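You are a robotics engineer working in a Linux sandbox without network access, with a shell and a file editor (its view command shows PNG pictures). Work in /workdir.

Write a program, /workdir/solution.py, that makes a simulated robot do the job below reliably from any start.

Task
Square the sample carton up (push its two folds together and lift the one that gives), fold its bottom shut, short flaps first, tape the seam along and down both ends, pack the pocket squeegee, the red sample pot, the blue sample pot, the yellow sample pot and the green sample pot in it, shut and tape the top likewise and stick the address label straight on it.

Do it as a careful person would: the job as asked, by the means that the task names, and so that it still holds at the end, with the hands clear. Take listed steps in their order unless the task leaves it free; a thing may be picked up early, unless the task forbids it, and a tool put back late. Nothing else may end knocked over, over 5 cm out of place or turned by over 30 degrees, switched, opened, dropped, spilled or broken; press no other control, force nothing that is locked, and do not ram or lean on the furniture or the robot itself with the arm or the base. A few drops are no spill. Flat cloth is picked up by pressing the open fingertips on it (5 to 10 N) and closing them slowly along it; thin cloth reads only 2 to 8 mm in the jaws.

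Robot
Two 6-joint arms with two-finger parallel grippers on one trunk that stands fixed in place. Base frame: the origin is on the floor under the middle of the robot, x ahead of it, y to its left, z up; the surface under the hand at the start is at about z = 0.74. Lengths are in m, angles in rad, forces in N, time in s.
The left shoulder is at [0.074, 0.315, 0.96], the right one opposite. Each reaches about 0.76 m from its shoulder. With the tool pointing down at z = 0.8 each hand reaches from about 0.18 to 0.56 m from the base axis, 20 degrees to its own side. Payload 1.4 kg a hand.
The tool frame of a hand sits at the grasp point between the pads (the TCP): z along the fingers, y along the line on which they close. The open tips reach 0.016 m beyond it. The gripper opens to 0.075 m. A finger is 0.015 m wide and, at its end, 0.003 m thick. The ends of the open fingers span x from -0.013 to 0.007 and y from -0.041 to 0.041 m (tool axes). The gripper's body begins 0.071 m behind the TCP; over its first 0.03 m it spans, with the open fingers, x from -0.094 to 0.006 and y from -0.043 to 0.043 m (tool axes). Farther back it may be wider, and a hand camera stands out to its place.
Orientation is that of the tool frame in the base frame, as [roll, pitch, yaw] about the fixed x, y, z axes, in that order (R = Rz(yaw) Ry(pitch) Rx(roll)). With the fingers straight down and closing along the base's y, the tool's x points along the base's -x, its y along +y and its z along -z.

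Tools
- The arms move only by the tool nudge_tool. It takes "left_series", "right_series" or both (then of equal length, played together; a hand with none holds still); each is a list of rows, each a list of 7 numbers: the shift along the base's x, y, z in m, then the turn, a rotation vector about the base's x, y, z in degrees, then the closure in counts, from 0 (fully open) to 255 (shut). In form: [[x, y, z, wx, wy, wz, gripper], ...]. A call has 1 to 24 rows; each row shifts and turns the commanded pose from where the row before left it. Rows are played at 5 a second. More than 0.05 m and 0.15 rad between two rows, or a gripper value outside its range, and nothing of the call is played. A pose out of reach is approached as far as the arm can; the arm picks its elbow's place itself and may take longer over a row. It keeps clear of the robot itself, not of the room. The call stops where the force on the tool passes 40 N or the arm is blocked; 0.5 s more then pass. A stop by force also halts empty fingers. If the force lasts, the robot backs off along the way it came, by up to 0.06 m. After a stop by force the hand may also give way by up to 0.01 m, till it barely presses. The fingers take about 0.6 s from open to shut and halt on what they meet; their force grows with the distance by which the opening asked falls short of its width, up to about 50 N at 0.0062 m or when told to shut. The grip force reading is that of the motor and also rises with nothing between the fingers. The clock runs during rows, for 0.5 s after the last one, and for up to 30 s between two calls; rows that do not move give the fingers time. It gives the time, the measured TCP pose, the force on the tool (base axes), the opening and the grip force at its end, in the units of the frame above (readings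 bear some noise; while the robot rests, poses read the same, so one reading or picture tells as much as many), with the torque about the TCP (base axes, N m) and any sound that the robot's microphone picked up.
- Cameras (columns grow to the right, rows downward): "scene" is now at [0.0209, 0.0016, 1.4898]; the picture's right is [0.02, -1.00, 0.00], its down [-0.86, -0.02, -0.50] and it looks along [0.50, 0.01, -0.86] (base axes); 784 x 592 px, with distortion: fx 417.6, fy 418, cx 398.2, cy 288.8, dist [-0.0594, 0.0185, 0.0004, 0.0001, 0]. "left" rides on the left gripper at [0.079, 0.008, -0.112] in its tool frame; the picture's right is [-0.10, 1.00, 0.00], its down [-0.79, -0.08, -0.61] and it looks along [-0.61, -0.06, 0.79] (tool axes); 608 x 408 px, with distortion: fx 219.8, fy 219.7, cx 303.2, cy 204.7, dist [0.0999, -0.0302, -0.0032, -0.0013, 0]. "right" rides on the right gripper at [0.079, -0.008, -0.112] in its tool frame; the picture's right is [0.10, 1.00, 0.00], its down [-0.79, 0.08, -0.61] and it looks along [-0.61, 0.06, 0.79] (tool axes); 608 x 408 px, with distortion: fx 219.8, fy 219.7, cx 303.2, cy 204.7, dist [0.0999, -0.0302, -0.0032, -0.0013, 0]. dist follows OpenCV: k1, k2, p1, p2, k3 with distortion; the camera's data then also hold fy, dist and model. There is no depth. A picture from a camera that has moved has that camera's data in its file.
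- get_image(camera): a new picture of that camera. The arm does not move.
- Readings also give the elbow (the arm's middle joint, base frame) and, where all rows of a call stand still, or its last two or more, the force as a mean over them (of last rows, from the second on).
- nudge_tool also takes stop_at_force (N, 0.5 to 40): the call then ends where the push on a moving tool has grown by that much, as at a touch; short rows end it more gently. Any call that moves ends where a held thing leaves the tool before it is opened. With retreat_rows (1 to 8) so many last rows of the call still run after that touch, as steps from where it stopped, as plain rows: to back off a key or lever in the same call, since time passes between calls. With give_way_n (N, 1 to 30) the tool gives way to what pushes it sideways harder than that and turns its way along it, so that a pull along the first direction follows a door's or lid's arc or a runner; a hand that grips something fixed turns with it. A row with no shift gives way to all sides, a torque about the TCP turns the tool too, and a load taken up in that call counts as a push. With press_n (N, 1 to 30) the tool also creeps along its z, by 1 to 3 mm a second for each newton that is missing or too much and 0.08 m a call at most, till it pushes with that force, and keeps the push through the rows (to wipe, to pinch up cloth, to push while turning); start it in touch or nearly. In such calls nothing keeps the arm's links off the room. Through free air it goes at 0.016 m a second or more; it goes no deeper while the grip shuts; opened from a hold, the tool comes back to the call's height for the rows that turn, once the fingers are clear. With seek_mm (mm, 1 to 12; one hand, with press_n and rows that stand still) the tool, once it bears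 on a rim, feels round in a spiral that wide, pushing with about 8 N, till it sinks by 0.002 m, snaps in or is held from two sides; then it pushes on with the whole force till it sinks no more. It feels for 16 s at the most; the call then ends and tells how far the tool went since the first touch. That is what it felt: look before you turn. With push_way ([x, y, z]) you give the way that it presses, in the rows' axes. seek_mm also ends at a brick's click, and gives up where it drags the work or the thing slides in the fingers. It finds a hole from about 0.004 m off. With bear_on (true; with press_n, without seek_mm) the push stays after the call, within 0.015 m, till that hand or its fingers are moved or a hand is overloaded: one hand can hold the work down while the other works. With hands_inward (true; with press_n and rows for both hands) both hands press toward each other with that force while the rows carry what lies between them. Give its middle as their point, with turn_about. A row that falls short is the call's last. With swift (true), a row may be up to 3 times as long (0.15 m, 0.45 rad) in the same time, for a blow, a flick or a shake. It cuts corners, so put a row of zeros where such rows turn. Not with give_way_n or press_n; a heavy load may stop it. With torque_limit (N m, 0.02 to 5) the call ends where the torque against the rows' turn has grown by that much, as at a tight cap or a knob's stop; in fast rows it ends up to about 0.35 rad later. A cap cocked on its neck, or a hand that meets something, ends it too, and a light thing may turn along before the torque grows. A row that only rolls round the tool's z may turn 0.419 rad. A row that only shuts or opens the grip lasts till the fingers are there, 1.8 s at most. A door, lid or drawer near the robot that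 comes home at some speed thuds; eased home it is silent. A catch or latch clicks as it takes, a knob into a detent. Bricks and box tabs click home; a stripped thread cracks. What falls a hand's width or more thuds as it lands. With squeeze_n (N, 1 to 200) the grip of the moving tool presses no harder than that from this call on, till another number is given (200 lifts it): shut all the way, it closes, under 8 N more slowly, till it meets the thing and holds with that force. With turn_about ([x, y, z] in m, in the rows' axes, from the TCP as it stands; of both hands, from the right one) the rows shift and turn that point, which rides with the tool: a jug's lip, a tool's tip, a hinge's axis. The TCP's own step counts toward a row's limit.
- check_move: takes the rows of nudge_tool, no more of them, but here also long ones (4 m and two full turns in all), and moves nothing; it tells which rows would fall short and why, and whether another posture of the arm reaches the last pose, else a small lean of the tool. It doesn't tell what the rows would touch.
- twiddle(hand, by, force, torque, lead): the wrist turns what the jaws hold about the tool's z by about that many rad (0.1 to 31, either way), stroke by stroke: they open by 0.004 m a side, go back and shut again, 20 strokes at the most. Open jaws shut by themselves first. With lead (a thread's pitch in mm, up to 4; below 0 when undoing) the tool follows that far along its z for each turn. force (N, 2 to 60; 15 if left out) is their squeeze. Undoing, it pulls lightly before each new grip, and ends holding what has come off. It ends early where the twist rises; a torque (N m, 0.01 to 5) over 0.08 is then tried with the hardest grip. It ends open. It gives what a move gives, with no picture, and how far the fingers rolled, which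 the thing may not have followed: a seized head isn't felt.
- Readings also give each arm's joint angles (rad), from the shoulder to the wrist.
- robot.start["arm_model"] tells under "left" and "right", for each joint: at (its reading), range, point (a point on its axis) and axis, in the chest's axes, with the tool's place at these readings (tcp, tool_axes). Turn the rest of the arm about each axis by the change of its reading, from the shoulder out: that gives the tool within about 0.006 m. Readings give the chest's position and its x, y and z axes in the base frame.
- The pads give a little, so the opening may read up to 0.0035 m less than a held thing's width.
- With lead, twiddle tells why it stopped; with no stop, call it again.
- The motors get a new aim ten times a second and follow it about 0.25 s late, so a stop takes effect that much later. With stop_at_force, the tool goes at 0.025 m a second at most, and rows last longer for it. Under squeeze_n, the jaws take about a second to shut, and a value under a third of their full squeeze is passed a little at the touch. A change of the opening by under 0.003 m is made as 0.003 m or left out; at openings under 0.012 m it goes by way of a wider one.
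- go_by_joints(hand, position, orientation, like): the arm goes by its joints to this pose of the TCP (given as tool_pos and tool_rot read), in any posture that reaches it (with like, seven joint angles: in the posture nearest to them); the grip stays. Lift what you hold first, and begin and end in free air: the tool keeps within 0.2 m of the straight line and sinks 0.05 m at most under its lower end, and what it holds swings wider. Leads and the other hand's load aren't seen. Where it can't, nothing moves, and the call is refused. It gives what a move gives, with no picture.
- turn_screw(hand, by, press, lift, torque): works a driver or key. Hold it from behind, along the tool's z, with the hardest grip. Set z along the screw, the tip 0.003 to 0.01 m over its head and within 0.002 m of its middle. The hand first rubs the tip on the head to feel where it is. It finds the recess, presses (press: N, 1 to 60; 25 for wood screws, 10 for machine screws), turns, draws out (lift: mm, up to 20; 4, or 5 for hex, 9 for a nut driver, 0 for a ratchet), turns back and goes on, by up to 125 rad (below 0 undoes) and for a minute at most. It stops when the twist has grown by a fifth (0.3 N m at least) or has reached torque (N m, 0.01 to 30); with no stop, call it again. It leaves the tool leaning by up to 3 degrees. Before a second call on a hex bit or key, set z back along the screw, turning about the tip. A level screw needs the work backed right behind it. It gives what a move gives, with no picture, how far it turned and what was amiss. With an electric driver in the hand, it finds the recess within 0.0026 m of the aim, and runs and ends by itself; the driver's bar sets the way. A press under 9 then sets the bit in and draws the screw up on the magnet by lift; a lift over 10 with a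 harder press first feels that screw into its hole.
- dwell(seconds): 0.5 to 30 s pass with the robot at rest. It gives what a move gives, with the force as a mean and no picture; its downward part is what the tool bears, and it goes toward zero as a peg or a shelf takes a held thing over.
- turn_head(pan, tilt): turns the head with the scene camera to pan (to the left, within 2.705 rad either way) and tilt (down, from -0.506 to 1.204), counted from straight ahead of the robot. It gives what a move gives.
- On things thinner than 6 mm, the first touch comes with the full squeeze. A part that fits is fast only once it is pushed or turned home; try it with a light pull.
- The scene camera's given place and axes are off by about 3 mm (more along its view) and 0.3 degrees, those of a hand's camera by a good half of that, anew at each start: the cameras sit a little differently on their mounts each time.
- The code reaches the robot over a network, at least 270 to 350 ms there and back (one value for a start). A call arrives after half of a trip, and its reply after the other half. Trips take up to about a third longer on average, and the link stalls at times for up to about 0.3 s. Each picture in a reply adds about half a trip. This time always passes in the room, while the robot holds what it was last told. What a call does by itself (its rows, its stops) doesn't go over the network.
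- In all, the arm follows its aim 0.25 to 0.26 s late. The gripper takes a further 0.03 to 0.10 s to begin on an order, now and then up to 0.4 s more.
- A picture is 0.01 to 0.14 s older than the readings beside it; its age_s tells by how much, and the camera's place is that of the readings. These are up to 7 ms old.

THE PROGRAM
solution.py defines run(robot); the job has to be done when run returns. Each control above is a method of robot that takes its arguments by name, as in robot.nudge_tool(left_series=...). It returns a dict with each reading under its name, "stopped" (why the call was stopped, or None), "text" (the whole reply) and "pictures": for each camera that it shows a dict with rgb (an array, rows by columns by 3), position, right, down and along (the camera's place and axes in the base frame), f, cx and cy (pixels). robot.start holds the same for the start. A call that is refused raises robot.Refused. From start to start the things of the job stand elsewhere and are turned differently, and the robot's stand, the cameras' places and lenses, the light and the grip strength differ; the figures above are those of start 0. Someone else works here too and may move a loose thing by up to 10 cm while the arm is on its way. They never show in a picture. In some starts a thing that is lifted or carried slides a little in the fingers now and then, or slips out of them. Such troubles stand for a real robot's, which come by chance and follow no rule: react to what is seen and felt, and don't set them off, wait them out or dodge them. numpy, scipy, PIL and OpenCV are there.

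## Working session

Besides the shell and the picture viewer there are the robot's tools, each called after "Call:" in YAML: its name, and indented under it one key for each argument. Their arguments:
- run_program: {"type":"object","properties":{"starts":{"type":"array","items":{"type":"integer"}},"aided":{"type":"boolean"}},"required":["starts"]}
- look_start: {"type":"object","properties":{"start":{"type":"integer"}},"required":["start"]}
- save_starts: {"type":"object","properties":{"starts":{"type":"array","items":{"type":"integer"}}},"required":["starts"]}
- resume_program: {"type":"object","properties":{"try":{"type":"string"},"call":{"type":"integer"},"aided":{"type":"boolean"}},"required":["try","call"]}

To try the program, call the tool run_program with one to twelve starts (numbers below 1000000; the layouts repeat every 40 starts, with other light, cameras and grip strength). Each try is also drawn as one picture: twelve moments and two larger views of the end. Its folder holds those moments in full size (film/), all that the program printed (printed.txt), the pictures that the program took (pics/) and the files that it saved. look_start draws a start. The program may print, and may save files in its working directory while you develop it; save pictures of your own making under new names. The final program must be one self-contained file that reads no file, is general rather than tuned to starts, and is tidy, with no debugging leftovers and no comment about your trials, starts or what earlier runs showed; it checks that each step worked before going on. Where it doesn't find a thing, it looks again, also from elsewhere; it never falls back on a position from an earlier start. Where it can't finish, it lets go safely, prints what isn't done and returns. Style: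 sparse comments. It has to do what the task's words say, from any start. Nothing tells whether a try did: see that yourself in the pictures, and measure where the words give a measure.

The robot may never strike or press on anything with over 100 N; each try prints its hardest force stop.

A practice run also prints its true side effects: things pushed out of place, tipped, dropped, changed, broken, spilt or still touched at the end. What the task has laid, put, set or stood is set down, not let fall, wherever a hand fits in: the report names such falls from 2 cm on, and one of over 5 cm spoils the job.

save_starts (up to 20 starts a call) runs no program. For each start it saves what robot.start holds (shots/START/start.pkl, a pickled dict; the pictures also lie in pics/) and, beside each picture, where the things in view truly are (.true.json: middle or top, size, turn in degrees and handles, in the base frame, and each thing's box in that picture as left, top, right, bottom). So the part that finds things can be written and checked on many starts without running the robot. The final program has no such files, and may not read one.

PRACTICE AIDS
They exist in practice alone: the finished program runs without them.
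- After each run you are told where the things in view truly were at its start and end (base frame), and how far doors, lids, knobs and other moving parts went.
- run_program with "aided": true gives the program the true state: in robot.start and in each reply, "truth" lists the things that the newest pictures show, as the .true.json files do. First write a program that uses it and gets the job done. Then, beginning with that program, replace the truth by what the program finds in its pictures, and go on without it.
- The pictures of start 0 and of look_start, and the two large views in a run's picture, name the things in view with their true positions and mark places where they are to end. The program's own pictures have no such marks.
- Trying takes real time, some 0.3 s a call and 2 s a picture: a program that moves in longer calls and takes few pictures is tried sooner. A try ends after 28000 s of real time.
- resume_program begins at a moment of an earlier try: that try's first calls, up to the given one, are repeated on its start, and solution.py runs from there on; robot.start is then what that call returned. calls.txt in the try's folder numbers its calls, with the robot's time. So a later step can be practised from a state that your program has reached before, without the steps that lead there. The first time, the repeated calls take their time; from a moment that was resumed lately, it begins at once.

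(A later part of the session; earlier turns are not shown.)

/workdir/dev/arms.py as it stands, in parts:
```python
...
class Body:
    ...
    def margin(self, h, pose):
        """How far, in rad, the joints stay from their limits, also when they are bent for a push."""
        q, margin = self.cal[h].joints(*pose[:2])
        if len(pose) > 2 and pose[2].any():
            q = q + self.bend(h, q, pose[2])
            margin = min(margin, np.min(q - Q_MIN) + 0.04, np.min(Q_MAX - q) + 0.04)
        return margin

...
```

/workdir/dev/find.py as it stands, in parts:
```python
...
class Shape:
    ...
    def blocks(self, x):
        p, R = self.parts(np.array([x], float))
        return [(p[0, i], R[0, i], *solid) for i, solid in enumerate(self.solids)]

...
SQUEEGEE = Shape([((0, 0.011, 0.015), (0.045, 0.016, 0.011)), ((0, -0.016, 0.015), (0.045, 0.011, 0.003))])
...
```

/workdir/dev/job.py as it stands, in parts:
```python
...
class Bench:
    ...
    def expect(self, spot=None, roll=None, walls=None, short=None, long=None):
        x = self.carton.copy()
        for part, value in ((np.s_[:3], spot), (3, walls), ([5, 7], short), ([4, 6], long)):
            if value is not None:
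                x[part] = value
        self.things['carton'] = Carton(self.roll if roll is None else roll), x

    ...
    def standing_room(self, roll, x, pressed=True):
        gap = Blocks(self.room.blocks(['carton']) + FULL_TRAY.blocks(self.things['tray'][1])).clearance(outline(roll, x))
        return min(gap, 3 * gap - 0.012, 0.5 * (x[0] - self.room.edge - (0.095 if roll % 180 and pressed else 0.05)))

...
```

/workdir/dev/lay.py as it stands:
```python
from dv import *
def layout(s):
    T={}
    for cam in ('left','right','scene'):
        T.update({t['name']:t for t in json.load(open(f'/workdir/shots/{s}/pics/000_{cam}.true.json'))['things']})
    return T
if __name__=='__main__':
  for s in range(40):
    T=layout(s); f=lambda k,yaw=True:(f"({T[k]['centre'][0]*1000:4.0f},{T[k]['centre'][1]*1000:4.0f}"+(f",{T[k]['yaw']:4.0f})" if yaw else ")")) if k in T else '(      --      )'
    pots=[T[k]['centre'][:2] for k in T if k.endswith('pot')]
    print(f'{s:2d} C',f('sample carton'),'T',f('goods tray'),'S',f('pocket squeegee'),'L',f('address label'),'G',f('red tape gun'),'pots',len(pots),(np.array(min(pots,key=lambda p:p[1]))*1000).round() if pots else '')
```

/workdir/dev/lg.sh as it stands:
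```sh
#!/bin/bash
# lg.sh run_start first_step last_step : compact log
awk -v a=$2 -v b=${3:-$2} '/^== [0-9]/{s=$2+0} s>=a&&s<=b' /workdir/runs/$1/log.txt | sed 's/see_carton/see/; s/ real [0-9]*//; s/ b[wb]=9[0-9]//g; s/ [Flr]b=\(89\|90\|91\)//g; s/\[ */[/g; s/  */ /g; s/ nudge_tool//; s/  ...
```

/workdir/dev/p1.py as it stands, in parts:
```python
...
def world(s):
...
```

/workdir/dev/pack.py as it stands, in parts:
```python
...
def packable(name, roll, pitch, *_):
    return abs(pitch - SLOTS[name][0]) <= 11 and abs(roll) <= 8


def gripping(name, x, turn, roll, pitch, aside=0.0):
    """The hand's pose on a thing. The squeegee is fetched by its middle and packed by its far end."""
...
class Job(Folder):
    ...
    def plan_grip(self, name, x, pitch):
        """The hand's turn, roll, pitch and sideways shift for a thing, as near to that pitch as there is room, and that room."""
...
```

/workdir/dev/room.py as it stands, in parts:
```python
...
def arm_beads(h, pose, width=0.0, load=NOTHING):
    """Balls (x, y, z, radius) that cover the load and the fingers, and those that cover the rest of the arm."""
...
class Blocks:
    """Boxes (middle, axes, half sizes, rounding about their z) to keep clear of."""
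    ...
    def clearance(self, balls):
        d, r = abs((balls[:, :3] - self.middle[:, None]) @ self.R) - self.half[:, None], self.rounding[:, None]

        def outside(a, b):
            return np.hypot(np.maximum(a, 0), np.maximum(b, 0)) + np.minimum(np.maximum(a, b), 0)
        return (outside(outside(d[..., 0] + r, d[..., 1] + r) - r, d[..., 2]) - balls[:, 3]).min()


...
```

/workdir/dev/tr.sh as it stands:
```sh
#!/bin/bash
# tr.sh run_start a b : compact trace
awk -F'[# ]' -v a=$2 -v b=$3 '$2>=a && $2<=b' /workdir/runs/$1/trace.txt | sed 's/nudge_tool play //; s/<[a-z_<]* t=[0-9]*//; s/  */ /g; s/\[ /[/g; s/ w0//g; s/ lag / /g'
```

```bash
cd /workdir/dev; cat > q10.py <<'E'
from p1 import *
for s in range(40):
    j=world(s); j.expect((.38,-.025,-76),270,90,short=-25); x=j.things['squeegee'][1]
    if j.standing_room(270,j.carton,False)<0: j.expect((.38,-.12,-76))
    d,room=j.plan_grip('squeegee',x,7); pose=gripping('squeegee',x,*d)
    own=Blocks(SQUEEGEE.blocks(x)).clearance(arm_beads('left',pose,.068)[0])
    print(f'{s}: sk{(d[0]-x[2]+90)%180-90:.0f} r{d[1]:.0f} p{d[2]:.0f} a{d[3]*1000:.0f} room{room*1000:.0f}/{own*1000:.0f} m{j.body.margin("left",pose):.1f}{"*"*bool(packable("squeegee",*d[1:]))}',end=' | ')
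E
./r q10.py; echo; set -f; W=120 ./lg.sh 083_start93 0 1 | head -20; ./tr.sh 083_start93 66 72|cut -c1-150; W=110 ./lg.sh 083_start88 0 8 | grep -v "^ #.* see"
```

```text
0: sk-0 r1 p18 a1 room6/6 m1.0 | 1: sk-0 r1 p18 a1 room6/6 m1.0 | 2: sk0 r0 p12 a0 room6/7 m0.4* | 3: sk0 r0 p10 a0 room7/7 m0.5* | 4: sk-0 r1 p18 a1 room6/6 m1.0 | 5: sk9 r7 p33 a1 room6/6 m0.4 | 6: sk0 r0 p10 a0 room6/7 m0.3* | 7: sk-0 r1 p18 a1 room6/6 m1.2 | 8: sk0 r-0 p13 a0 room6/7 m0.4* | 9: sk0 r0 p10 a0 room6/7 m0.3* | 10: sk0 r0 p31 a1 room6/6 m0.4 | 11: sk0 r0 p10 a0 room6/7 m0.9* | 12: sk-0 r1 p18 a1 room6/6 m1.1 | 13: sk-1 r2 p19 a1 room6/6 m0.8 | 14: sk-0 r1 p18 a1 room6/6 m0.9 | 15: sk0 r0 p10 a0 room6/7 m1.0* | 16: sk-1 r1 p9 a-0 room6/7 m0.3* | 17: sk14 r15 p41 a-2 room-0/-0 m0.4 | 18: sk18 r15 p48 a-5 room-4/-4 m0.4 | 19: sk-0 r1 p18 a1 room6/6 m0.7 | 20: sk-0 r1 p18 a1 room6/6 m1.0 | 21: sk-0 r1 p18 a1 room6/6 m1.1 | 22: sk-0 r0 p14 a0 room7/7 m0.4* | 23: sk-0 r-6 p19 a1 room6/6 m0.7 | 24: sk0 r0 p10 a0 room6/7 m1.1* | 25: sk-0 r1 p18 a1 room6/6 m1.1 | 26: sk-1 r2 p19 a1 room6/6 m0.7 | 27: sk-0 r1 p18 a1 room6/6 m1.0 | 28: sk-0 r1 p18 a1 room6/6 m1.1 | 29: sk0 r0 p10 a0 room6/7 m0.5* | 30: sk0 r0 p7 a0 room6/7 m0.7* | 31: sk0 r0 p7 a0 room6/7 m0.8* | 32: sk0 r0 p7 a0 room6/7 m0.9* | 33: sk0 r0 p7 a0 room6/7 m1.0* | 34: sk0 r0 p7 a0 room6/7 m0.8* | 35: sk0 r0 p7 a0 room6/7 m0.8* | 36: sk0 r0 p12 a0 room6/7 m0.7* | 37: sk1 r5 p19 a1 room6/6 m0.6 | 38: sk0 r0 p10 a0 room6/7 m0.7* | 39: sk-0 r1 p18 a1 room6/6 m1.1 | 
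== 0 look round call 0 t=0
 search red [471 247 0.0] err [0 1 0.0]; blue [474 161 0.0] err [1 1 0.0]; yellow [555 250 0.0] err [-1 1 0.0]; green [5
 search feeder [433 -463 -110.7] err [3 3 -0.7]; gun [365 -629 -0.5] err [5 4 2.5]
 #46 see [350 -164 -91.1 2.0 0 0 0 0] 1.06 | T bw=178
 edge 0.214 poster [array([0.611, -0.137, 0.87 ])]
== 1 square the carton call 46 t=101
 #63 see [344 -157 -93.5 2.0 0 0 0 0] 0.94 | T bw=178
 arranged [344 -157 -93.5] need -6 stand 37 clamp 20
 #70 ['stopped in row 5 (right hand): the force on the tool passed its limit at 44 N (the readings are from after the st
 ** #70 TROUBLE an arm was stopped play<move<through<open_tube<square_up<attempt
 #77 see [345 -158 -93.4 0.4 0 0 0 0] 0.87 | T bw=178
 arranged [345 -158 -93.4] need -7 stand 38 clamp 21
 #84 ['stopped in row 5 (right hand): the force on the tool passed its limit at 45 N (the readings are from after the st
 ** #84 TROUBLE an arm was stopped play<move<through<open_tube<square_up<attempt
 #91 see [345 -158 -93.4 0.4 0 0 0 0] 0.86 | T bw=178
 #107 see [342 -154 -93.8 2.0 0 0 0 0] 0.92 | T bw=178
 arranged [342 -154 -93.8] need -1 stand 34 clamp 17
 #126 see [344 -160 -93.9 2.5 0 0 0 0] 0.84 | T bw=174
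 #142 see [341 -154 -94.4 2.0 0 0 0 0] 0.89 | T bw=177
 arranged [341 -154 -94.4] need 2 stand 32 clamp 14
#67 descend | l [338 41 774] [0 0 2] 1d F [-3 3 3] | r [302 -335 820] [3 -3 22] 1d F [-9 1 18] w74 
#68 descend | l [337 42 770] [-1 0 -2] 0d F [-1 1 1] | r [302 -335 818] [3 -3 20] 1d F [-6 -3 22] w74 
#69 descend | l [339 42 771] [0 0 -1] 0d F [-1 0 0] | r [302 -335 815] [4 -2 17] 2d F [-9 -3 26] w73 
#70 open_tube | l [338 41 756] [0 7 5] 0d F [2 0 -1] | r [300 -332 822] [-1 -44 12] 3d F [-1 0 3] w75 
#71 let_go | l [338 41 756] [0 0 0] 0d F [1 -1 -2] | r [303 -334 820] [2 -2 -2] 1d F [0 0 4] w75 
#72 rise | l [339 41 833] [1 1 -3] 0d F [4 -3 -2] | r [300 -332 890] [-1 0 -12] 1d F [0 -1 -2] w75 
== 0 look round call 0 t=0
 search red [460 178 0.0] err [1 2 -0.0]; blue [543 198 0.0] err [0 2 -0.0]; yellow [439 261 0.0] err [0 2 -0.
 search feeder [685 -446 -90.5] err [1 4 -0.5]; gun [546 -580 11.7] err [2 4 1.7]
 edge 0.316 poster [array([0.857, -0.149, 0.87 ])]
== 1 square the carton call 45 t=90
 arranged [408 -159 -82.3] need 8 stand 21 clamp 58
 !! #82 open_tube<square_up<attempt right margin 0.01 at 2/3 j4
 !! #85 rise<finish<open_tube right margin 0.04 at 0/3 j4
== 2 turn it bottom up call 154 t=348
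 arranged [395 -109 -84.4] need 18 stand 14 clamp 63
 arranged [395 -109 -84.4] need 18 stand 14 clamp 63
== 3 fold the short bottom flaps call 171 t=387
 arranged [436 -74 -92.1] need 29 stand 13 clamp 65
== 4 fold the long bottom flaps call 184 t=446
 arranged [429 -56 -39.7] need 11 stand 9 clamp 12
 !! #203 descend<begin<fold_far right margin 0.04 at 2/3 j4
 !! #204 descend<begin<fold_far right margin 0.04 at 0/1 j4
 !! #205 descend<begin<fold_far right margin 0.04 at 0/1 j4
 !! #228 fold_far<fold_long<attempt right margin 0.02 at 0/1 j4
 !! #229 rise<finish<fold_long right margin 0.05 at 0/3 j4
 arranged [428 -61 -39.1] need 11 stand 9 clamp 10
== 5 tape the bottom call 263 t=635
 arranged [428 -64 -38.5] need 9 stand 9 clamp 2
 #269 hover gun [541 -584 11.0] err [-3 0 1.0] 1.05
 #287 hover gun [549 -591 23.2] err [2 1 0.2] 0.99
 #351 ['heard: snap']
 taped 0.8
 taped 0.5
== 6 stand it upright call 368 t=825
 arranged [457 -89 -89.8] need 48 stand 23 clamp 62
 arranged [411 -91 -90.7] need 21 stand 22 clamp 62
== 7 open its top call 417 t=928
 arranged [437 -80 -91.0] need 29 stand 13 clamp 38
== 8 pack the squeegee call 429 t=960
 arranged [390 -33 -61.9] need 9 stand 11 clamp 31
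 search squeegee [473 136 2.9] err [2 -0 -0.1]
 grip squeegee [5. -6. 19.] room 6
 #453 hover squeegee [471 138 2.6] err [0 2 -0.4] 0.87
 search squeegee [501 422 13.6] err [0 -1 -0.4]
 grip squeegee [14. 0. 7.] room 43
 #473 hover squeegee [495 425 13.9] err [-6 2 -0.1] 0.99
 #479 still_there 0.87
 put_in True {'s': '[-9 1 764.0 5.0 10]'}
```

```bash
cd /workdir/dev; wc -l *.py | tail -40; cat pack.py
```

```text
    10 p5.py
    12 p6.py
     5 p7.py
   379 pack.py
   212 poses.py
    16 q1.py
     7 q10.py
    59 q2.py
     6 q3.py
    12 q4.py
     5 q5.py
    12 q6.py
    31 q7.py
    23 q8.py
   154 q9.py
   186 room.py
   234 see.py
    17 st.py
     2 sub.py
    12 t1.py
    17 t2.py
    19 t3.py
     4 t4.py
    11 x1.py
    21 x2.py
    10 x3.py
    20 y1.py
    13 y10.py
    11 y11.py
    22 y12.py
     8 y2.py
    16 y3.py
    16 y4.py
    17 y5.py
    15 y6.py
    17 y7.py
     4 y8.py
    17 y9.py
    10 zoom.py
  7215 total


PINCH = vec(-0.003, 0, 0.008)
FLOOR = 0.008
# The hand's pitch in taking each thing, and its stations along the carton's floor: along, across, turn, roll, pitch.
# The hand just fits between the flaps. The red pot sweeps the squeegee to the left end.
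SLOTS = {'squeegee': (7, [(0.016, 0, 10, 8, 11)]),
         'red': (6, [(0.06, 0, 0, 0, 30), (0.045, 0, 0, 0, 21), (0.03, 0, 0, 0, 12), (0.011, 0, 0, 0, 3), (0.013, 0.034, 0, 16, 4)]),
         'blue': (6, [(0.058, -0.008, 0, 0, 30), (0.045, -0.022, 0, -8, 21), (0.03, -0.036, 0, -17, 13), (0.011, -0.036, 0, -16, 4)]),
         'yellow': (42, [(0.072, 0.004, 0, 0, 44), (0.076, 0.04, 12, 14, 45)]),
         'green': (42, [(0.074, -0.022, -8, -10, 45)])}
HANGING_BEADS = beads((0, -0.012, 0.07), (0, 0.012, 0.07), 0.018, 2)
LABEL_BEADS = np.concatenate([beads((0.02, y, -0.01), (0.075, y, -0.062), 0.012, 4) for y in (-0.03, 0, 0.03)])


def tilted(turn, roll, pitch):
    return rot(Z, turn) @ rot(X, roll) @ rot(Y, -pitch) @ DOWN


def aligned(name, x, turn):
    """The thing's place with the turn that it takes on between jaws of that turn."""
    return vec(x[0], x[1], turn if name in POTS else turn + (x[2] - turn + 90) // 180 * 180)


def packable(name, roll, pitch, *_):
    return abs(pitch - SLOTS[name][0]) <= 11 and abs(roll) <= 8


def gripping(name, x, turn, roll, pitch, aside=0.0):
    """The hand's pose on a thing. The squeegee is fetched by its middle and packed by its far end."""
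    o, C = standing_at(x)
    R = tilted(turn, roll, pitch)
    if name in POTS:
        return o + 0.037 * Z - R @ PINCH, R
    ahead = C[:, 0] * np.sign(C[:, 0] @ rot(Z, turn)[:, 0]) * packable(name, roll, pitch)
    height = 0.0155 + 0.03 * abs(R[2, 1]) + 0.004 * abs(R[2, 0])
    return o + 0.033 * ahead + aside * C[:, 1] + height * Z - R @ PINCH, R


def beads_of(name, x):
    return carried(POT_BEADS if name in POTS else SQUEEGEE_BEADS, *standing_at(x))


class Job(Folder):
    """Packs and labels the carton."""

    def plan_grip(self, name, x, pitch):
        """The hand's turn, roll, pitch and sideways shift for a thing, as near to that pitch as there is room, and that room."""
        room = self.room.judge('left', [name] * (name in POTS), 0.068)

        def worth(d):
            askew = abs(aligned(name, x, d[0])[2] - x[2]) % 360 if name not in POTS else 0.0
            askew = min(askew, 360 - askew)
            pose = gripping(name, x, *d)
            margin = min(self.body.margin('left', shifted(pose, d * X)) for d in (0, 0.008))
            return (min(room(pose), 0.006) - 0.06 * max(0, 0.25 - margin) - 0.00002 * (abs(d[2] - pitch) + askew + 3 * abs(d[1]))
                    - 0.0005 * (max(0, abs(d[2] - pitch) - 12) / 8 + max(0, askew - 20) + max(0, abs(d[1]) - 15)))
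        turns = range(-110, 111, 20) if name in POTS else (x[2] + 90) % 180 - 90 + vec(-180, 0, 180)
        radial = heading(-homeward('left', x))
        starts = sorted(((t, 0, p, 0) for t in turns for p in (pitch, pitch + 12, 30)), key=lambda d: 1e-6 * abs(d[0] - radial) - worth(d))
        best = max((climb(worth, d, (15, 5, 8, 0.003), 140, 0.0059) for d in starts[:2]), key=worth)
        return best, room(gripping(name, x, *best))

    def check_tray(self):
        x, others = self.things['tray'][1], self.room.solids(['tray'])
        fits = (fit(self.view, TRAY, x, (span, span, 200 * span), others, 2400) for span in (0.005, 0.03, 0.1))
        self.things['tray'] = RIM, next((y for y, share in fits if share > 0.88), x)

    def pick(self, name, pitch):
        """Lifts a thing with the left hand. Gives the hand's angles, or nothing if the thing did not come along."""
        body, plans = self.body, []

        def grasp(x):
            angles, room = self.plan_grip(name, x, pitch)
            if room < -0.008:
                raise Trouble(f'the hand has no room at the {called(name)}')
            plans.append(angles)
            return gripping(name, x, *angles)

        def grips_well():
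            return (0.044 if name in POTS else 0.027) < body.width('left') < 0.062
        pose = self.hover('left', name, grasp, 0.068)
        body.jaws(left=0, rows=7, squeeze_n=14)
        if grips_well():
            x = aligned(name, self.things.pop(name)[1], plans[-1][0])
            self.room.held['left'] = held_by(pose, beads_of(name, x))
            self.in_hand, self.upright = (name, plans[-1]), pose[1].T @ rot(Z, x[2])
            self.rise(0.08 if name in POTS else 0.12, 'left', skip=['tray'])
            if grips_well():
                return plans[-1]
            if self.has_hold():
                body.move(left=pose, step=0.012)
        self.release(0.068)
        self.rise(0.08, 'left', skip=[name])
        return None

    def has_hold(self):
        if self.body.width('left') > 0.012:
            return True
        self.in_hand, self.room.held['left'] = None, NOTHING
        return False

    def release(self, opening):
        self.body.jaws(left=opening)
        self.in_hand, self.room.held['left'] = None, NOTHING

    def bring_near(self, name, angles, pitch):
        """Sets the held thing down where the hand can take it anew at that pitch."""
        room, load, spots = self.room.judge('left', width=0.068), self.room.held['left'], []
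        blocks = Blocks(self.room.blocks())
        for reach in np.arange(0.28, 0.5, 0.025):
            for turn in range(-50, 61, 6):
                x = vec(*vec(0.06, 0.3) + reach * rot(Z, turn)[:2, 0], turn)
                gaps = blocks.clearance(beads_of(name, x)) - 0.01, 0.3 * (x[0] - self.room.edge - 0.05)
                if min(gaps) > 0:
                    spots.append((min(*gaps, room(gripping(name, x, turn, *angles[1:])), room(gripping(name, x, turn, 0, pitch)), 0.015) - 0.00002 * abs(turn), x))
        if not spots:
            raise Trouble(f'no free place to take the {called(name)} anew')
        x = max(spots, key=lambda spot: spot[0])[1]
        pose = shifted(gripping(name, x, x[2], *angles[1:]), -0.003 * Z)
        ways = self.ways_up({'left': pose}, 0.085)
        self.carry_over(name, ways['left'][-1])
        if self.has_hold():
            self.descend({'left': ways['left'][1:]})
            self.body.move(left=pose, step=0.008)
            self.things[name] = SHAPES[name], vec(*(pose[0] + pose[1] @ load[:, :3].mean(0))[:2], heading((pose[1] @ self.upright)[:, 0]))
            self.release(0.068)
            self.rise(0.08, 'left', skip=[name])
            return True
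        return False

    def floor_stations(self, name, x):
        o, C = standing_at(x)
        poses = []
        for along, across, *angles in SLOTS[name][1]:
            R = C @ tilted(*angles)
            balls = carried(self.room.held['left'], np.zeros(3), R)
            p = o + C @ vec(along, across, 0) - R @ PINCH
            poses.append((vec(p[0], p[1], TABLE + FLOOR - (balls[:, 2] - balls[:, 3]).min()), R))
        return poses

    def way_out(self, x, pose):
        """Poses that lead up out of the carton: straight past the things in it, then as the flaps leave room."""
        room = self.room.judge('left', ['carton'], 0.062, self.room.held['left'], WELL.blocks(x[:3]))
        return [pose, shifted(pose, 0.025 * Z)] + way_up(room, shifted(pose, 0.05 * Z), 0.14, PINCH, 0.02)

    def carry_over(self, name, pose):
        """Brings the held thing to a pose in the air, with room for the squeegee to hang down."""
        if name in POTS:
            return self.room.travel(left=pose)
        held = self.room.held['left']
        self.room.held['left'] = np.r_[held, HANGING_BEADS]
        try:
            way = self.ways_up({'left': pose}, 0.055)['left']
            self.room.travel(left=way[-1])
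        finally:
            self.room.held['left'] = held
        self.body.move(left=way[-2::-1], step=0.02)

    def lower_in(self, name):
        """Brings the held thing down to the carton's floor. Gives its stations there, or nothing if the way is blocked."""
        body = self.body
        floor = self.floor_stations(name, self.carton)
        way = self.way_out(self.carton, shifted(floor[0], 0.004 * Z))
        self.carry_over(name, way[-1])
        if not self.has_hold() or not self.in_place():
            return None
        body.settle('left')
        for k in (5, 3, 2, 1, 0):
            body.move(left=way[k:][-2::-1] if k == 5 else way[k:k + 1], step=0.012)
            if body.pose('left')[0][2] - way[k][0][2] > 0.011 or not self.has_hold():
                body.relax('left')
                body.move(left=way[k + 1:], step=0.025)
                return None
            if k > 1:
                body.settle('left', tries=1)
        return floor

    def put_in(self, name):
        body = self.body
        for _ in range(3):
            floor = self.lower_in(name)
            if floor:
                body.move(left=[shifted(pose, 0.003 * Z) for pose in floor] + floor[-1:], step=0.006, turn=0.05, rest=2)
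                self.release(0.062)
                body.move(left=self.way_out(self.carton, floor[-1])[1:], step=0.02)
                self.packed.append(name)
            self.park('left')
            self.see_carton()
            if floor or not self.has_hold():
                return bool(floor)
            if self.packing_room(self.carton) < -0.005:
                break
        raise Trouble(f'the {called(name)} does not go into the carton')

    def packing_room(self, x):
        o, C = standing_at(x)
        poses = [touch(o + C @ vec(s, w, height), C @ tilted(0, 470 * w, pitch))
                 for s, w, height, pitch in ((0.016, 0, 0.012, 11), (0.012, 0, 0.1, 3), (0.013, 0.034, 0.09, 4), (0.013, -0.034, 0.09, 4), (0.08, 0, 0.03, 45))]
        return self.room.spare([{'left': pose} for pose in poses])

    def spread(self):
        """Bends the short flaps outward, so that the hand does not land on their edges."""
        body, self.loose = self.body, {'short': 16}

        def station(x, angle, moment=0.0):
            return {h: inside_short_flap(h, self.rim(x), angle, moment) for h in SIDE}
        x = self.begin(lambda x: station(x, 14), 0.05, lambda x: self.room.spare([station(x, a) for a in (14, -55)]), (0.39, -0.05, -85))
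        body.through([station(x, a, np.interp(-a, (-5, 0, 30, 55), (0, 0.08, 0.2, 0.25))) for a in np.linspace(5, -55, 7)], step=0.012)
        body.wait(6)
        body.through([station(x, a, moment) for a, moment in ((-45, 0.15), (-30, 0.05), (-15, 0), (0, 0))], step=0.012)
        self.expect(short=-25)
        if self.finish(0.05, walls=2, short=12)[[5, 7]].max() > -8:
            raise Trouble('the top flaps do not stay open')

    def pack(self, name):
        pitch = SLOTS[name][0]
        self.arrange(self.packing_room, (0.38, -0.025, -76), pressed=False)
        for _ in range(6):
            self.search('left', name, also=[other for other in POTS if other in self.things and other != name])
            self.check_tray()
            angles = self.pick(name, pitch)
            if angles is None:
                continue
            if not packable(name, *angles[1:]):
                self.bring_near(name, angles, pitch)
            elif self.put_in(name):
                return self.body.jaws(left=0, rows=1, squeeze_n=200)
        raise Trouble(f'the {called(name)} could not be packed')

    def label_grip(self, x, more=()):
        """The room for the hand at the label's end, and its dip and turn."""
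        o, C = standing_at(x)
        room = self.room.judge('right', ['feeder', 'carton'], 0.03, more=[FEEDER.blocks(x)[0], *more])
        options = [(min(0.008, *(room(pinching(o + 0.075 * Z - back * C[:, 1], C[:, 1], dip, turn)) for back in (0.043, 0.088)))
                    - 0.00005 * (abs(dip - 28) + abs(turn - 9)), dip, turn) for dip in (28, 36, 44) for turn in (9, 0, 22, -12)]
        return max(options)

    def label_place(self, x):
        c, u, w = self.top(x)
        return c - 0.029 * w, u

    def labelling_room(self, x):
        middle, u = self.label_place(x)
        o, C = standing_at(self.things['feeder'][1])
        _, dip, turn = self.grip_for_label
        hand = np.concatenate(arm_beads('right', pinching(o + 0.075 * Z - 0.07 * C[:, 1], C[:, 1], dip, turn), 0.03))
        stations = [{'right': laying(middle, -u, 0.075, turn)}, {'right': shifted(laying(middle, -u, 0.008, turn), 0.03 * u)},
                    {h: on_label(h, middle, u, 0.05, 5) for h in SIDE}]
        return min(self.room.spare(stations, (0.045, 0.045)), Blocks(Carton(270).blocks(x)).clearance(hand) - 0.01)

    def peel(self):
        body = self.body
        for _ in range(3):
            self.search('right', 'feeder')
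            x = self.things['feeder'][1]
            (o, C), (_, dip, turn) = standing_at(x), self.label_grip(x, Carton(270).blocks(self.carton))
            along, end = C[:, 1], o + 0.075 * Z - 0.043 * C[:, 1]
            body.jaws(right=0.04, rows=1)
            ways = self.ways_up({'right': pinching(end - 0.03 * along, along, dip, turn)}, 0.08)
            self.room.travel(right=ways['right'][-1])
            if paper_share(body.look('right'), o + 0.075 * Z, 0.04 * along, 0.022 * C[:, 0]) > 0.4:
                break
        self.descend(ways)
        body.move(right=pinching(end, along, dip, turn), step=0.01)
        body.settle('right')
        body.jaws(right=0)
        self.label_turn, self.room.held['right'] = turn, held_by(pinching(np.zeros(3), X, 25, turn), LABEL_BEADS)
        pull = (0.012, 0.003), (0.03, 0.012), (0.045, 0.04), (0.045, 0.08)
        body.move(right=[pinching(end - back * along + up * Z, along, dip, turn) for back, up in pull], step=0.006)
        body.move(right=pinching(end - 0.045 * along + 0.16 * Z, along, 30, turn), step=0.015)

    def lay_label(self, middle, u):
        self.body.move(right=[laying(middle, -u, height, self.label_turn) for height in (0.062, 0.045, 0.025, 0.008)], step=0.006)

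    def leave_label(self, middle, u):
        """Draws the open fingers off the label's end."""
        self.body.jaws(right=0.012)
        turn, self.label_turn, self.room.held['right'] = self.label_turn, None, NOTHING
        self.body.move(right=[shifted(laying(middle, -u, height, turn), back * u) for height, back in ((0.01, 0.03), (0.05, 0.035))], step=0.008)

    def smooth_label(self, middle, u):
        """The left hand holds the label down while the right one lets go; then both stroke it from the middle out."""
        body = self.body
        body.jaws(left=0.045, rows=1)
        self.room.held['right'] = NOTHING
        self.room.travel(left=on_label('left', middle, u, 0.02, 0, 0.07))
        body.move(left=on_label('left', middle, u, 0.02, 0, 0.015))
        body.settle('left')
        body.follow([{'left': on_label('left', middle, u, 0.02, force)} for force in (2, 5)], limit=4, yielding=['left'], step=0.008)
        self.leave_label(middle, u)
        body.jaws(right=0.045, rows=1)
        body.move(right=[on_label('right', middle, u, 0.03, 0, 0.06), on_label('right', middle, u, 0.012, 0, 0.02)], step=0.025)
        body.settle('right')
        strokes = (0.02, 0.012), (0.025, 0.025), (0.038, 0.038), (0.052, 0.052)
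        body.follow([{h: on_label(h, middle, u, along, 5) for h, along in zip(SIDE, both)} for both in strokes], limit=4, yielding=SIDE, step=0.008)
        body.let_up(*SIDE)

    def label(self):
        def over(x):
            middle, u = self.label_place(x)
            return {'right': laying(middle, -u, 0.08, self.label_turn)}
        if self.label_turn is None:
            self.grip_for_label = self.label_grip(self.things['feeder'][1])
            self.arrange(self.labelling_room, (0.41, -0.06, -90))
            self.peel()
        middle, u = self.label_place(self.begin(over, 0.04))
        if paper_share(self.look(), middle - 0.02 * u + 0.04 * Z, 0.02 * (u + Z), 0.02 * cross(Z, u)) < 0.2:
            self.label_turn, self.room.held['right'] = None, NOTHING
            raise Trouble('the label did not come along')
        self.lay_label(middle, u)
        self.smooth_label(middle, u)
        middle, u = self.label_place(self.finish(0.06))
        if paper_share(self.seen[1], middle, 0.045 * u, 0.028 * cross(Z, u)) < 0.5:
            raise Trouble('the label does not lie in its place')

    def lay_down(self):
        if self.in_hand and self.has_hold():
            self.bring_near(*self.in_hand, SLOTS[self.in_hand[0]][0])
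        if self.gun_home is not None and self.has_gun():
            self.return_gun()

    def return_label(self):
        if self.label_turn is not None:
            o, C = standing_at(self.things['feeder'][1])
            self.room.travel(right=laying(o + 0.075 * Z, C[:, 1], 0.09, self.label_turn))
            self.lay_label(o + 0.075 * Z, -C[:, 1])
            self.leave_label(o + 0.075 * Z, -C[:, 1])

    def withdraw(self):
        """Parks the hands; if one cannot get there, the robot is left to find the way."""
        for last_resort, h in product((False, True), SIDE):
            try:
                self.park(h)
            except Halted:
                if last_resort:
                    self.body.anchor(h, PARK[h])

    def let_go(self, for_good):
        """Takes the hands off the work and lays down what they hold."""
        busy = [h for h in SIDE if self.body.pose(h)[0][2] < PARK[h][0][2] - 0.02 or self.body.goal[h][2].any()]
        lift = [lambda: self.body.let_up(*busy), lambda: self.rise(0.08, *busy)]
        for action in lift * bool(busy) + [self.lay_down] + [self.return_label] * for_good + [self.withdraw, self.lay_down, self.park]:
            try:
                action()
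            except (Trouble, self.body.robot.Refused):
                continue

    def attempt(self, step):
        """Does a step, if need be anew from where the things then stand."""
        self.loose = {}
        for tries_left in (3, 2, 1, 0):
            try:
                if tries_left < 3 and self.seen:
                    self.lay_down()
                    self.see_carton(**self.loose)
                return step()
            except (Trouble, self.body.robot.Refused):
                self.let_go(not tries_left)
                if not tries_left:
                    raise

    def steps(self):
        closing = [('fold the short {} flaps', self.fold_short), ('fold the long {} flaps', self.fold_long), ('tape the {}', self.tape)]
        return ([('look round', self.take_stock), ('square the carton', self.square_up), ('turn it bottom up', self.turn_bottom_up)]
                + [(text.format('bottom'), step) for text, step in closing] + [('stand it upright', self.stand_upright), ('open its top', self.spread)]
                + [(f'pack the {called(name)}', lambda name=name: self.pack(name)) for name in SLOTS]
                + [(text.format('top'), step) for text, step in closing] + [('stick the label on', self.label), ('lay the tape gun as it lay', self.straighten_gun)])


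def run(robot):
    job = Job(robot)
    steps = job.steps()
    for i, (_, step) in enumerate(steps):
        try:
            job.attempt(step)
        except (Trouble, robot.Refused) as trouble:
            print(f'Stopped, as {trouble}. Not done:', '; '.join(text for text, _ in steps[i:]))
            return
```

```bash
cd /workdir/dev; cat q10.py; cat build.sh; cat lg.sh; cat p1.py
```

```text
from p1 import *
for s in range(40):
    j=world(s); j.expect((.38,-.025,-76),270,90,short=-25); x=j.things['squeegee'][1]
    if j.standing_room(270,j.carton,False)<0: j.expect((.38,-.12,-76))
    d,room=j.plan_grip('squeegee',x,7); pose=gripping('squeegee',x,*d)
    own=Blocks(SQUEEGEE.blocks(x)).clearance(arm_beads('left',pose,.068)[0])
    print(f'{s}: sk{(d[0]-x[2]+90)%180-90:.0f} r{d[1]:.0f} p{d[2]:.0f} a{d[3]*1000:.0f} room{room*1000:.0f}/{own*1000:.0f} m{j.body.margin("left",pose):.1f}{"*"*bool(packable("squeegee",*d[1:]))}',end=' | ')
#!/bin/bash
# build.sh [run step [stop]] : development build ; build.sh final
cd /workdir/dev; P="kin.py cam.py arms.py see.py find.py room.py poses.py job.py pack.py"
if [ "$1" = final ]; then cat $P > ../solution.py; else cat $P dbg.py > ../solution.py
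[ -n "$2" ] && [ "$1" != - ] && { R=$(basename $(ls -d ../runs/$1* | head -1)); echo "RESUME = '$R', $2" >> ../solution.py; grep -h "^== $2 \|^== end" ../runs/$R/log.txt; }
[ -n "$3" ] && echo "STOP = $3" >> ../solution.py; [ -n "$4" ] && cat $4 >> ../solution.py; fi; python3 -m py_compile ../solution.py
#!/bin/bash
# lg.sh run_start first_step last_step : compact log
awk -v a=$2 -v b=${3:-$2} '/^== [0-9]/{s=$2+0} s>=a&&s<=b' /workdir/runs/$1/log.txt | sed 's/see_carton/see/; s/ real [0-9]*//; s/ b[wb]=9[0-9]//g; s/ [Flr]b=\(89\|90\|91\)//g; s/\[ */[/g; s/  */ /g; s/ nudge_tool//; s/ hand out of reach, approached as far as the arm can//' | cut -c1-${W:-150}
from dv import *
from lay import layout
F4=pickle.load(open('f4.pkl','rb'))
class FakeRobot:
    Refused=Exception
    start={f'{h}_{k}':v for h in SIDE for k,v in (('tool_pos',PARK[h][0]),('tool_rot',Rotation.from_matrix(PARK[h][1]).as_euler('xyz')),('gripper_width',0.))}
def world(s):
    T=layout(s); j=Job(FakeRobot()); X_=lambda k:vec(*T[k]['centre'][:2],T[k]['yaw'])
    po,e,fl=F4[s]; q=X_('pocket squeegee'); L=X_('address label')
    j.things['squeegee']=SQUEEGEE,q; j.things['feeder']=BERTH,L
    j.things['tray']=RIM,vec(*q[:2]+.078*rot(Z,q[2]-3)[:2,1],q[2]-3)
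    for c in POTS:
        if c+' sample pot' in T: j.things[c]=POT,X_(c+' sample pot')
    j.things['gun']=GUN,X_('red tape gun') if 'red tape gun' in T else vec(L[0]-.1,L[1]-.165,5); j.gun_home=j.things['gun'][1]
    c=X_('sample carton') if 'sample carton' in T else fl[0]*(1,1,57.3)
    j.things['carton']=Carton(0),flat_carton(c/(1,1,57.3)); j.room.edge=e
    if po is None or po[1,1]-po[0,1]<.39: x=e+.41 if e>.22 else min(L[0]+.1,.6); po=np.array([[x,c[1]-.29],[x,c[1]+.13]])
    j.room.add_poster(po); j.foot=po.mean(0)
    return j
if __name__=='__main__':
  for s in map(int,sys.argv[1:]) if sys.argv[1:] else range(40):
    j=world(s); out=f'{s:2d} e{j.room.edge*1000:.0f} p{j.foot[0]*1000:.0f}'; t0=time.time()
    j.carry=j.slide=lambda spot:j.expect(spot)
    def stage(tag,need,usual):
        global out
        j.arrange(need,usual,tag!="pk"); x=j.carton
        out+=f' |{tag} {x[0]*1000:.0f},{x[1]*1000:.0f},{x[2]:.0f}:{min(need(x),j.standing_room(j.roll,x,tag!="pk"),j.clamp_room(j.roll,x)[0] if x[3]>45 else 1)*1000:.0f}'
    stage('sq',j.squaring_room,(.38,-.12,-95))
    j.expect((.41,-.06,-90),90,90); stage('tp',j.taping_room,TAPING)
    j.expect((.41,-.06,-90),270,90); stage('pk',j.packing_room,(.38,-.025,-76)); stage('tp',j.taping_room,TAPING)
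    j.expect(short=90,long=90); j.grip_for_label=j.label_grip(j.things['feeder'][1]); stage('lb',j.labelling_room,(.41,-.06,-90))
    print(out,f'{j.grip_for_label[0]*1000:.0f}',j.grip_for_label[1:],f'{time.time()-t0:.0f}s',flush=True)
```

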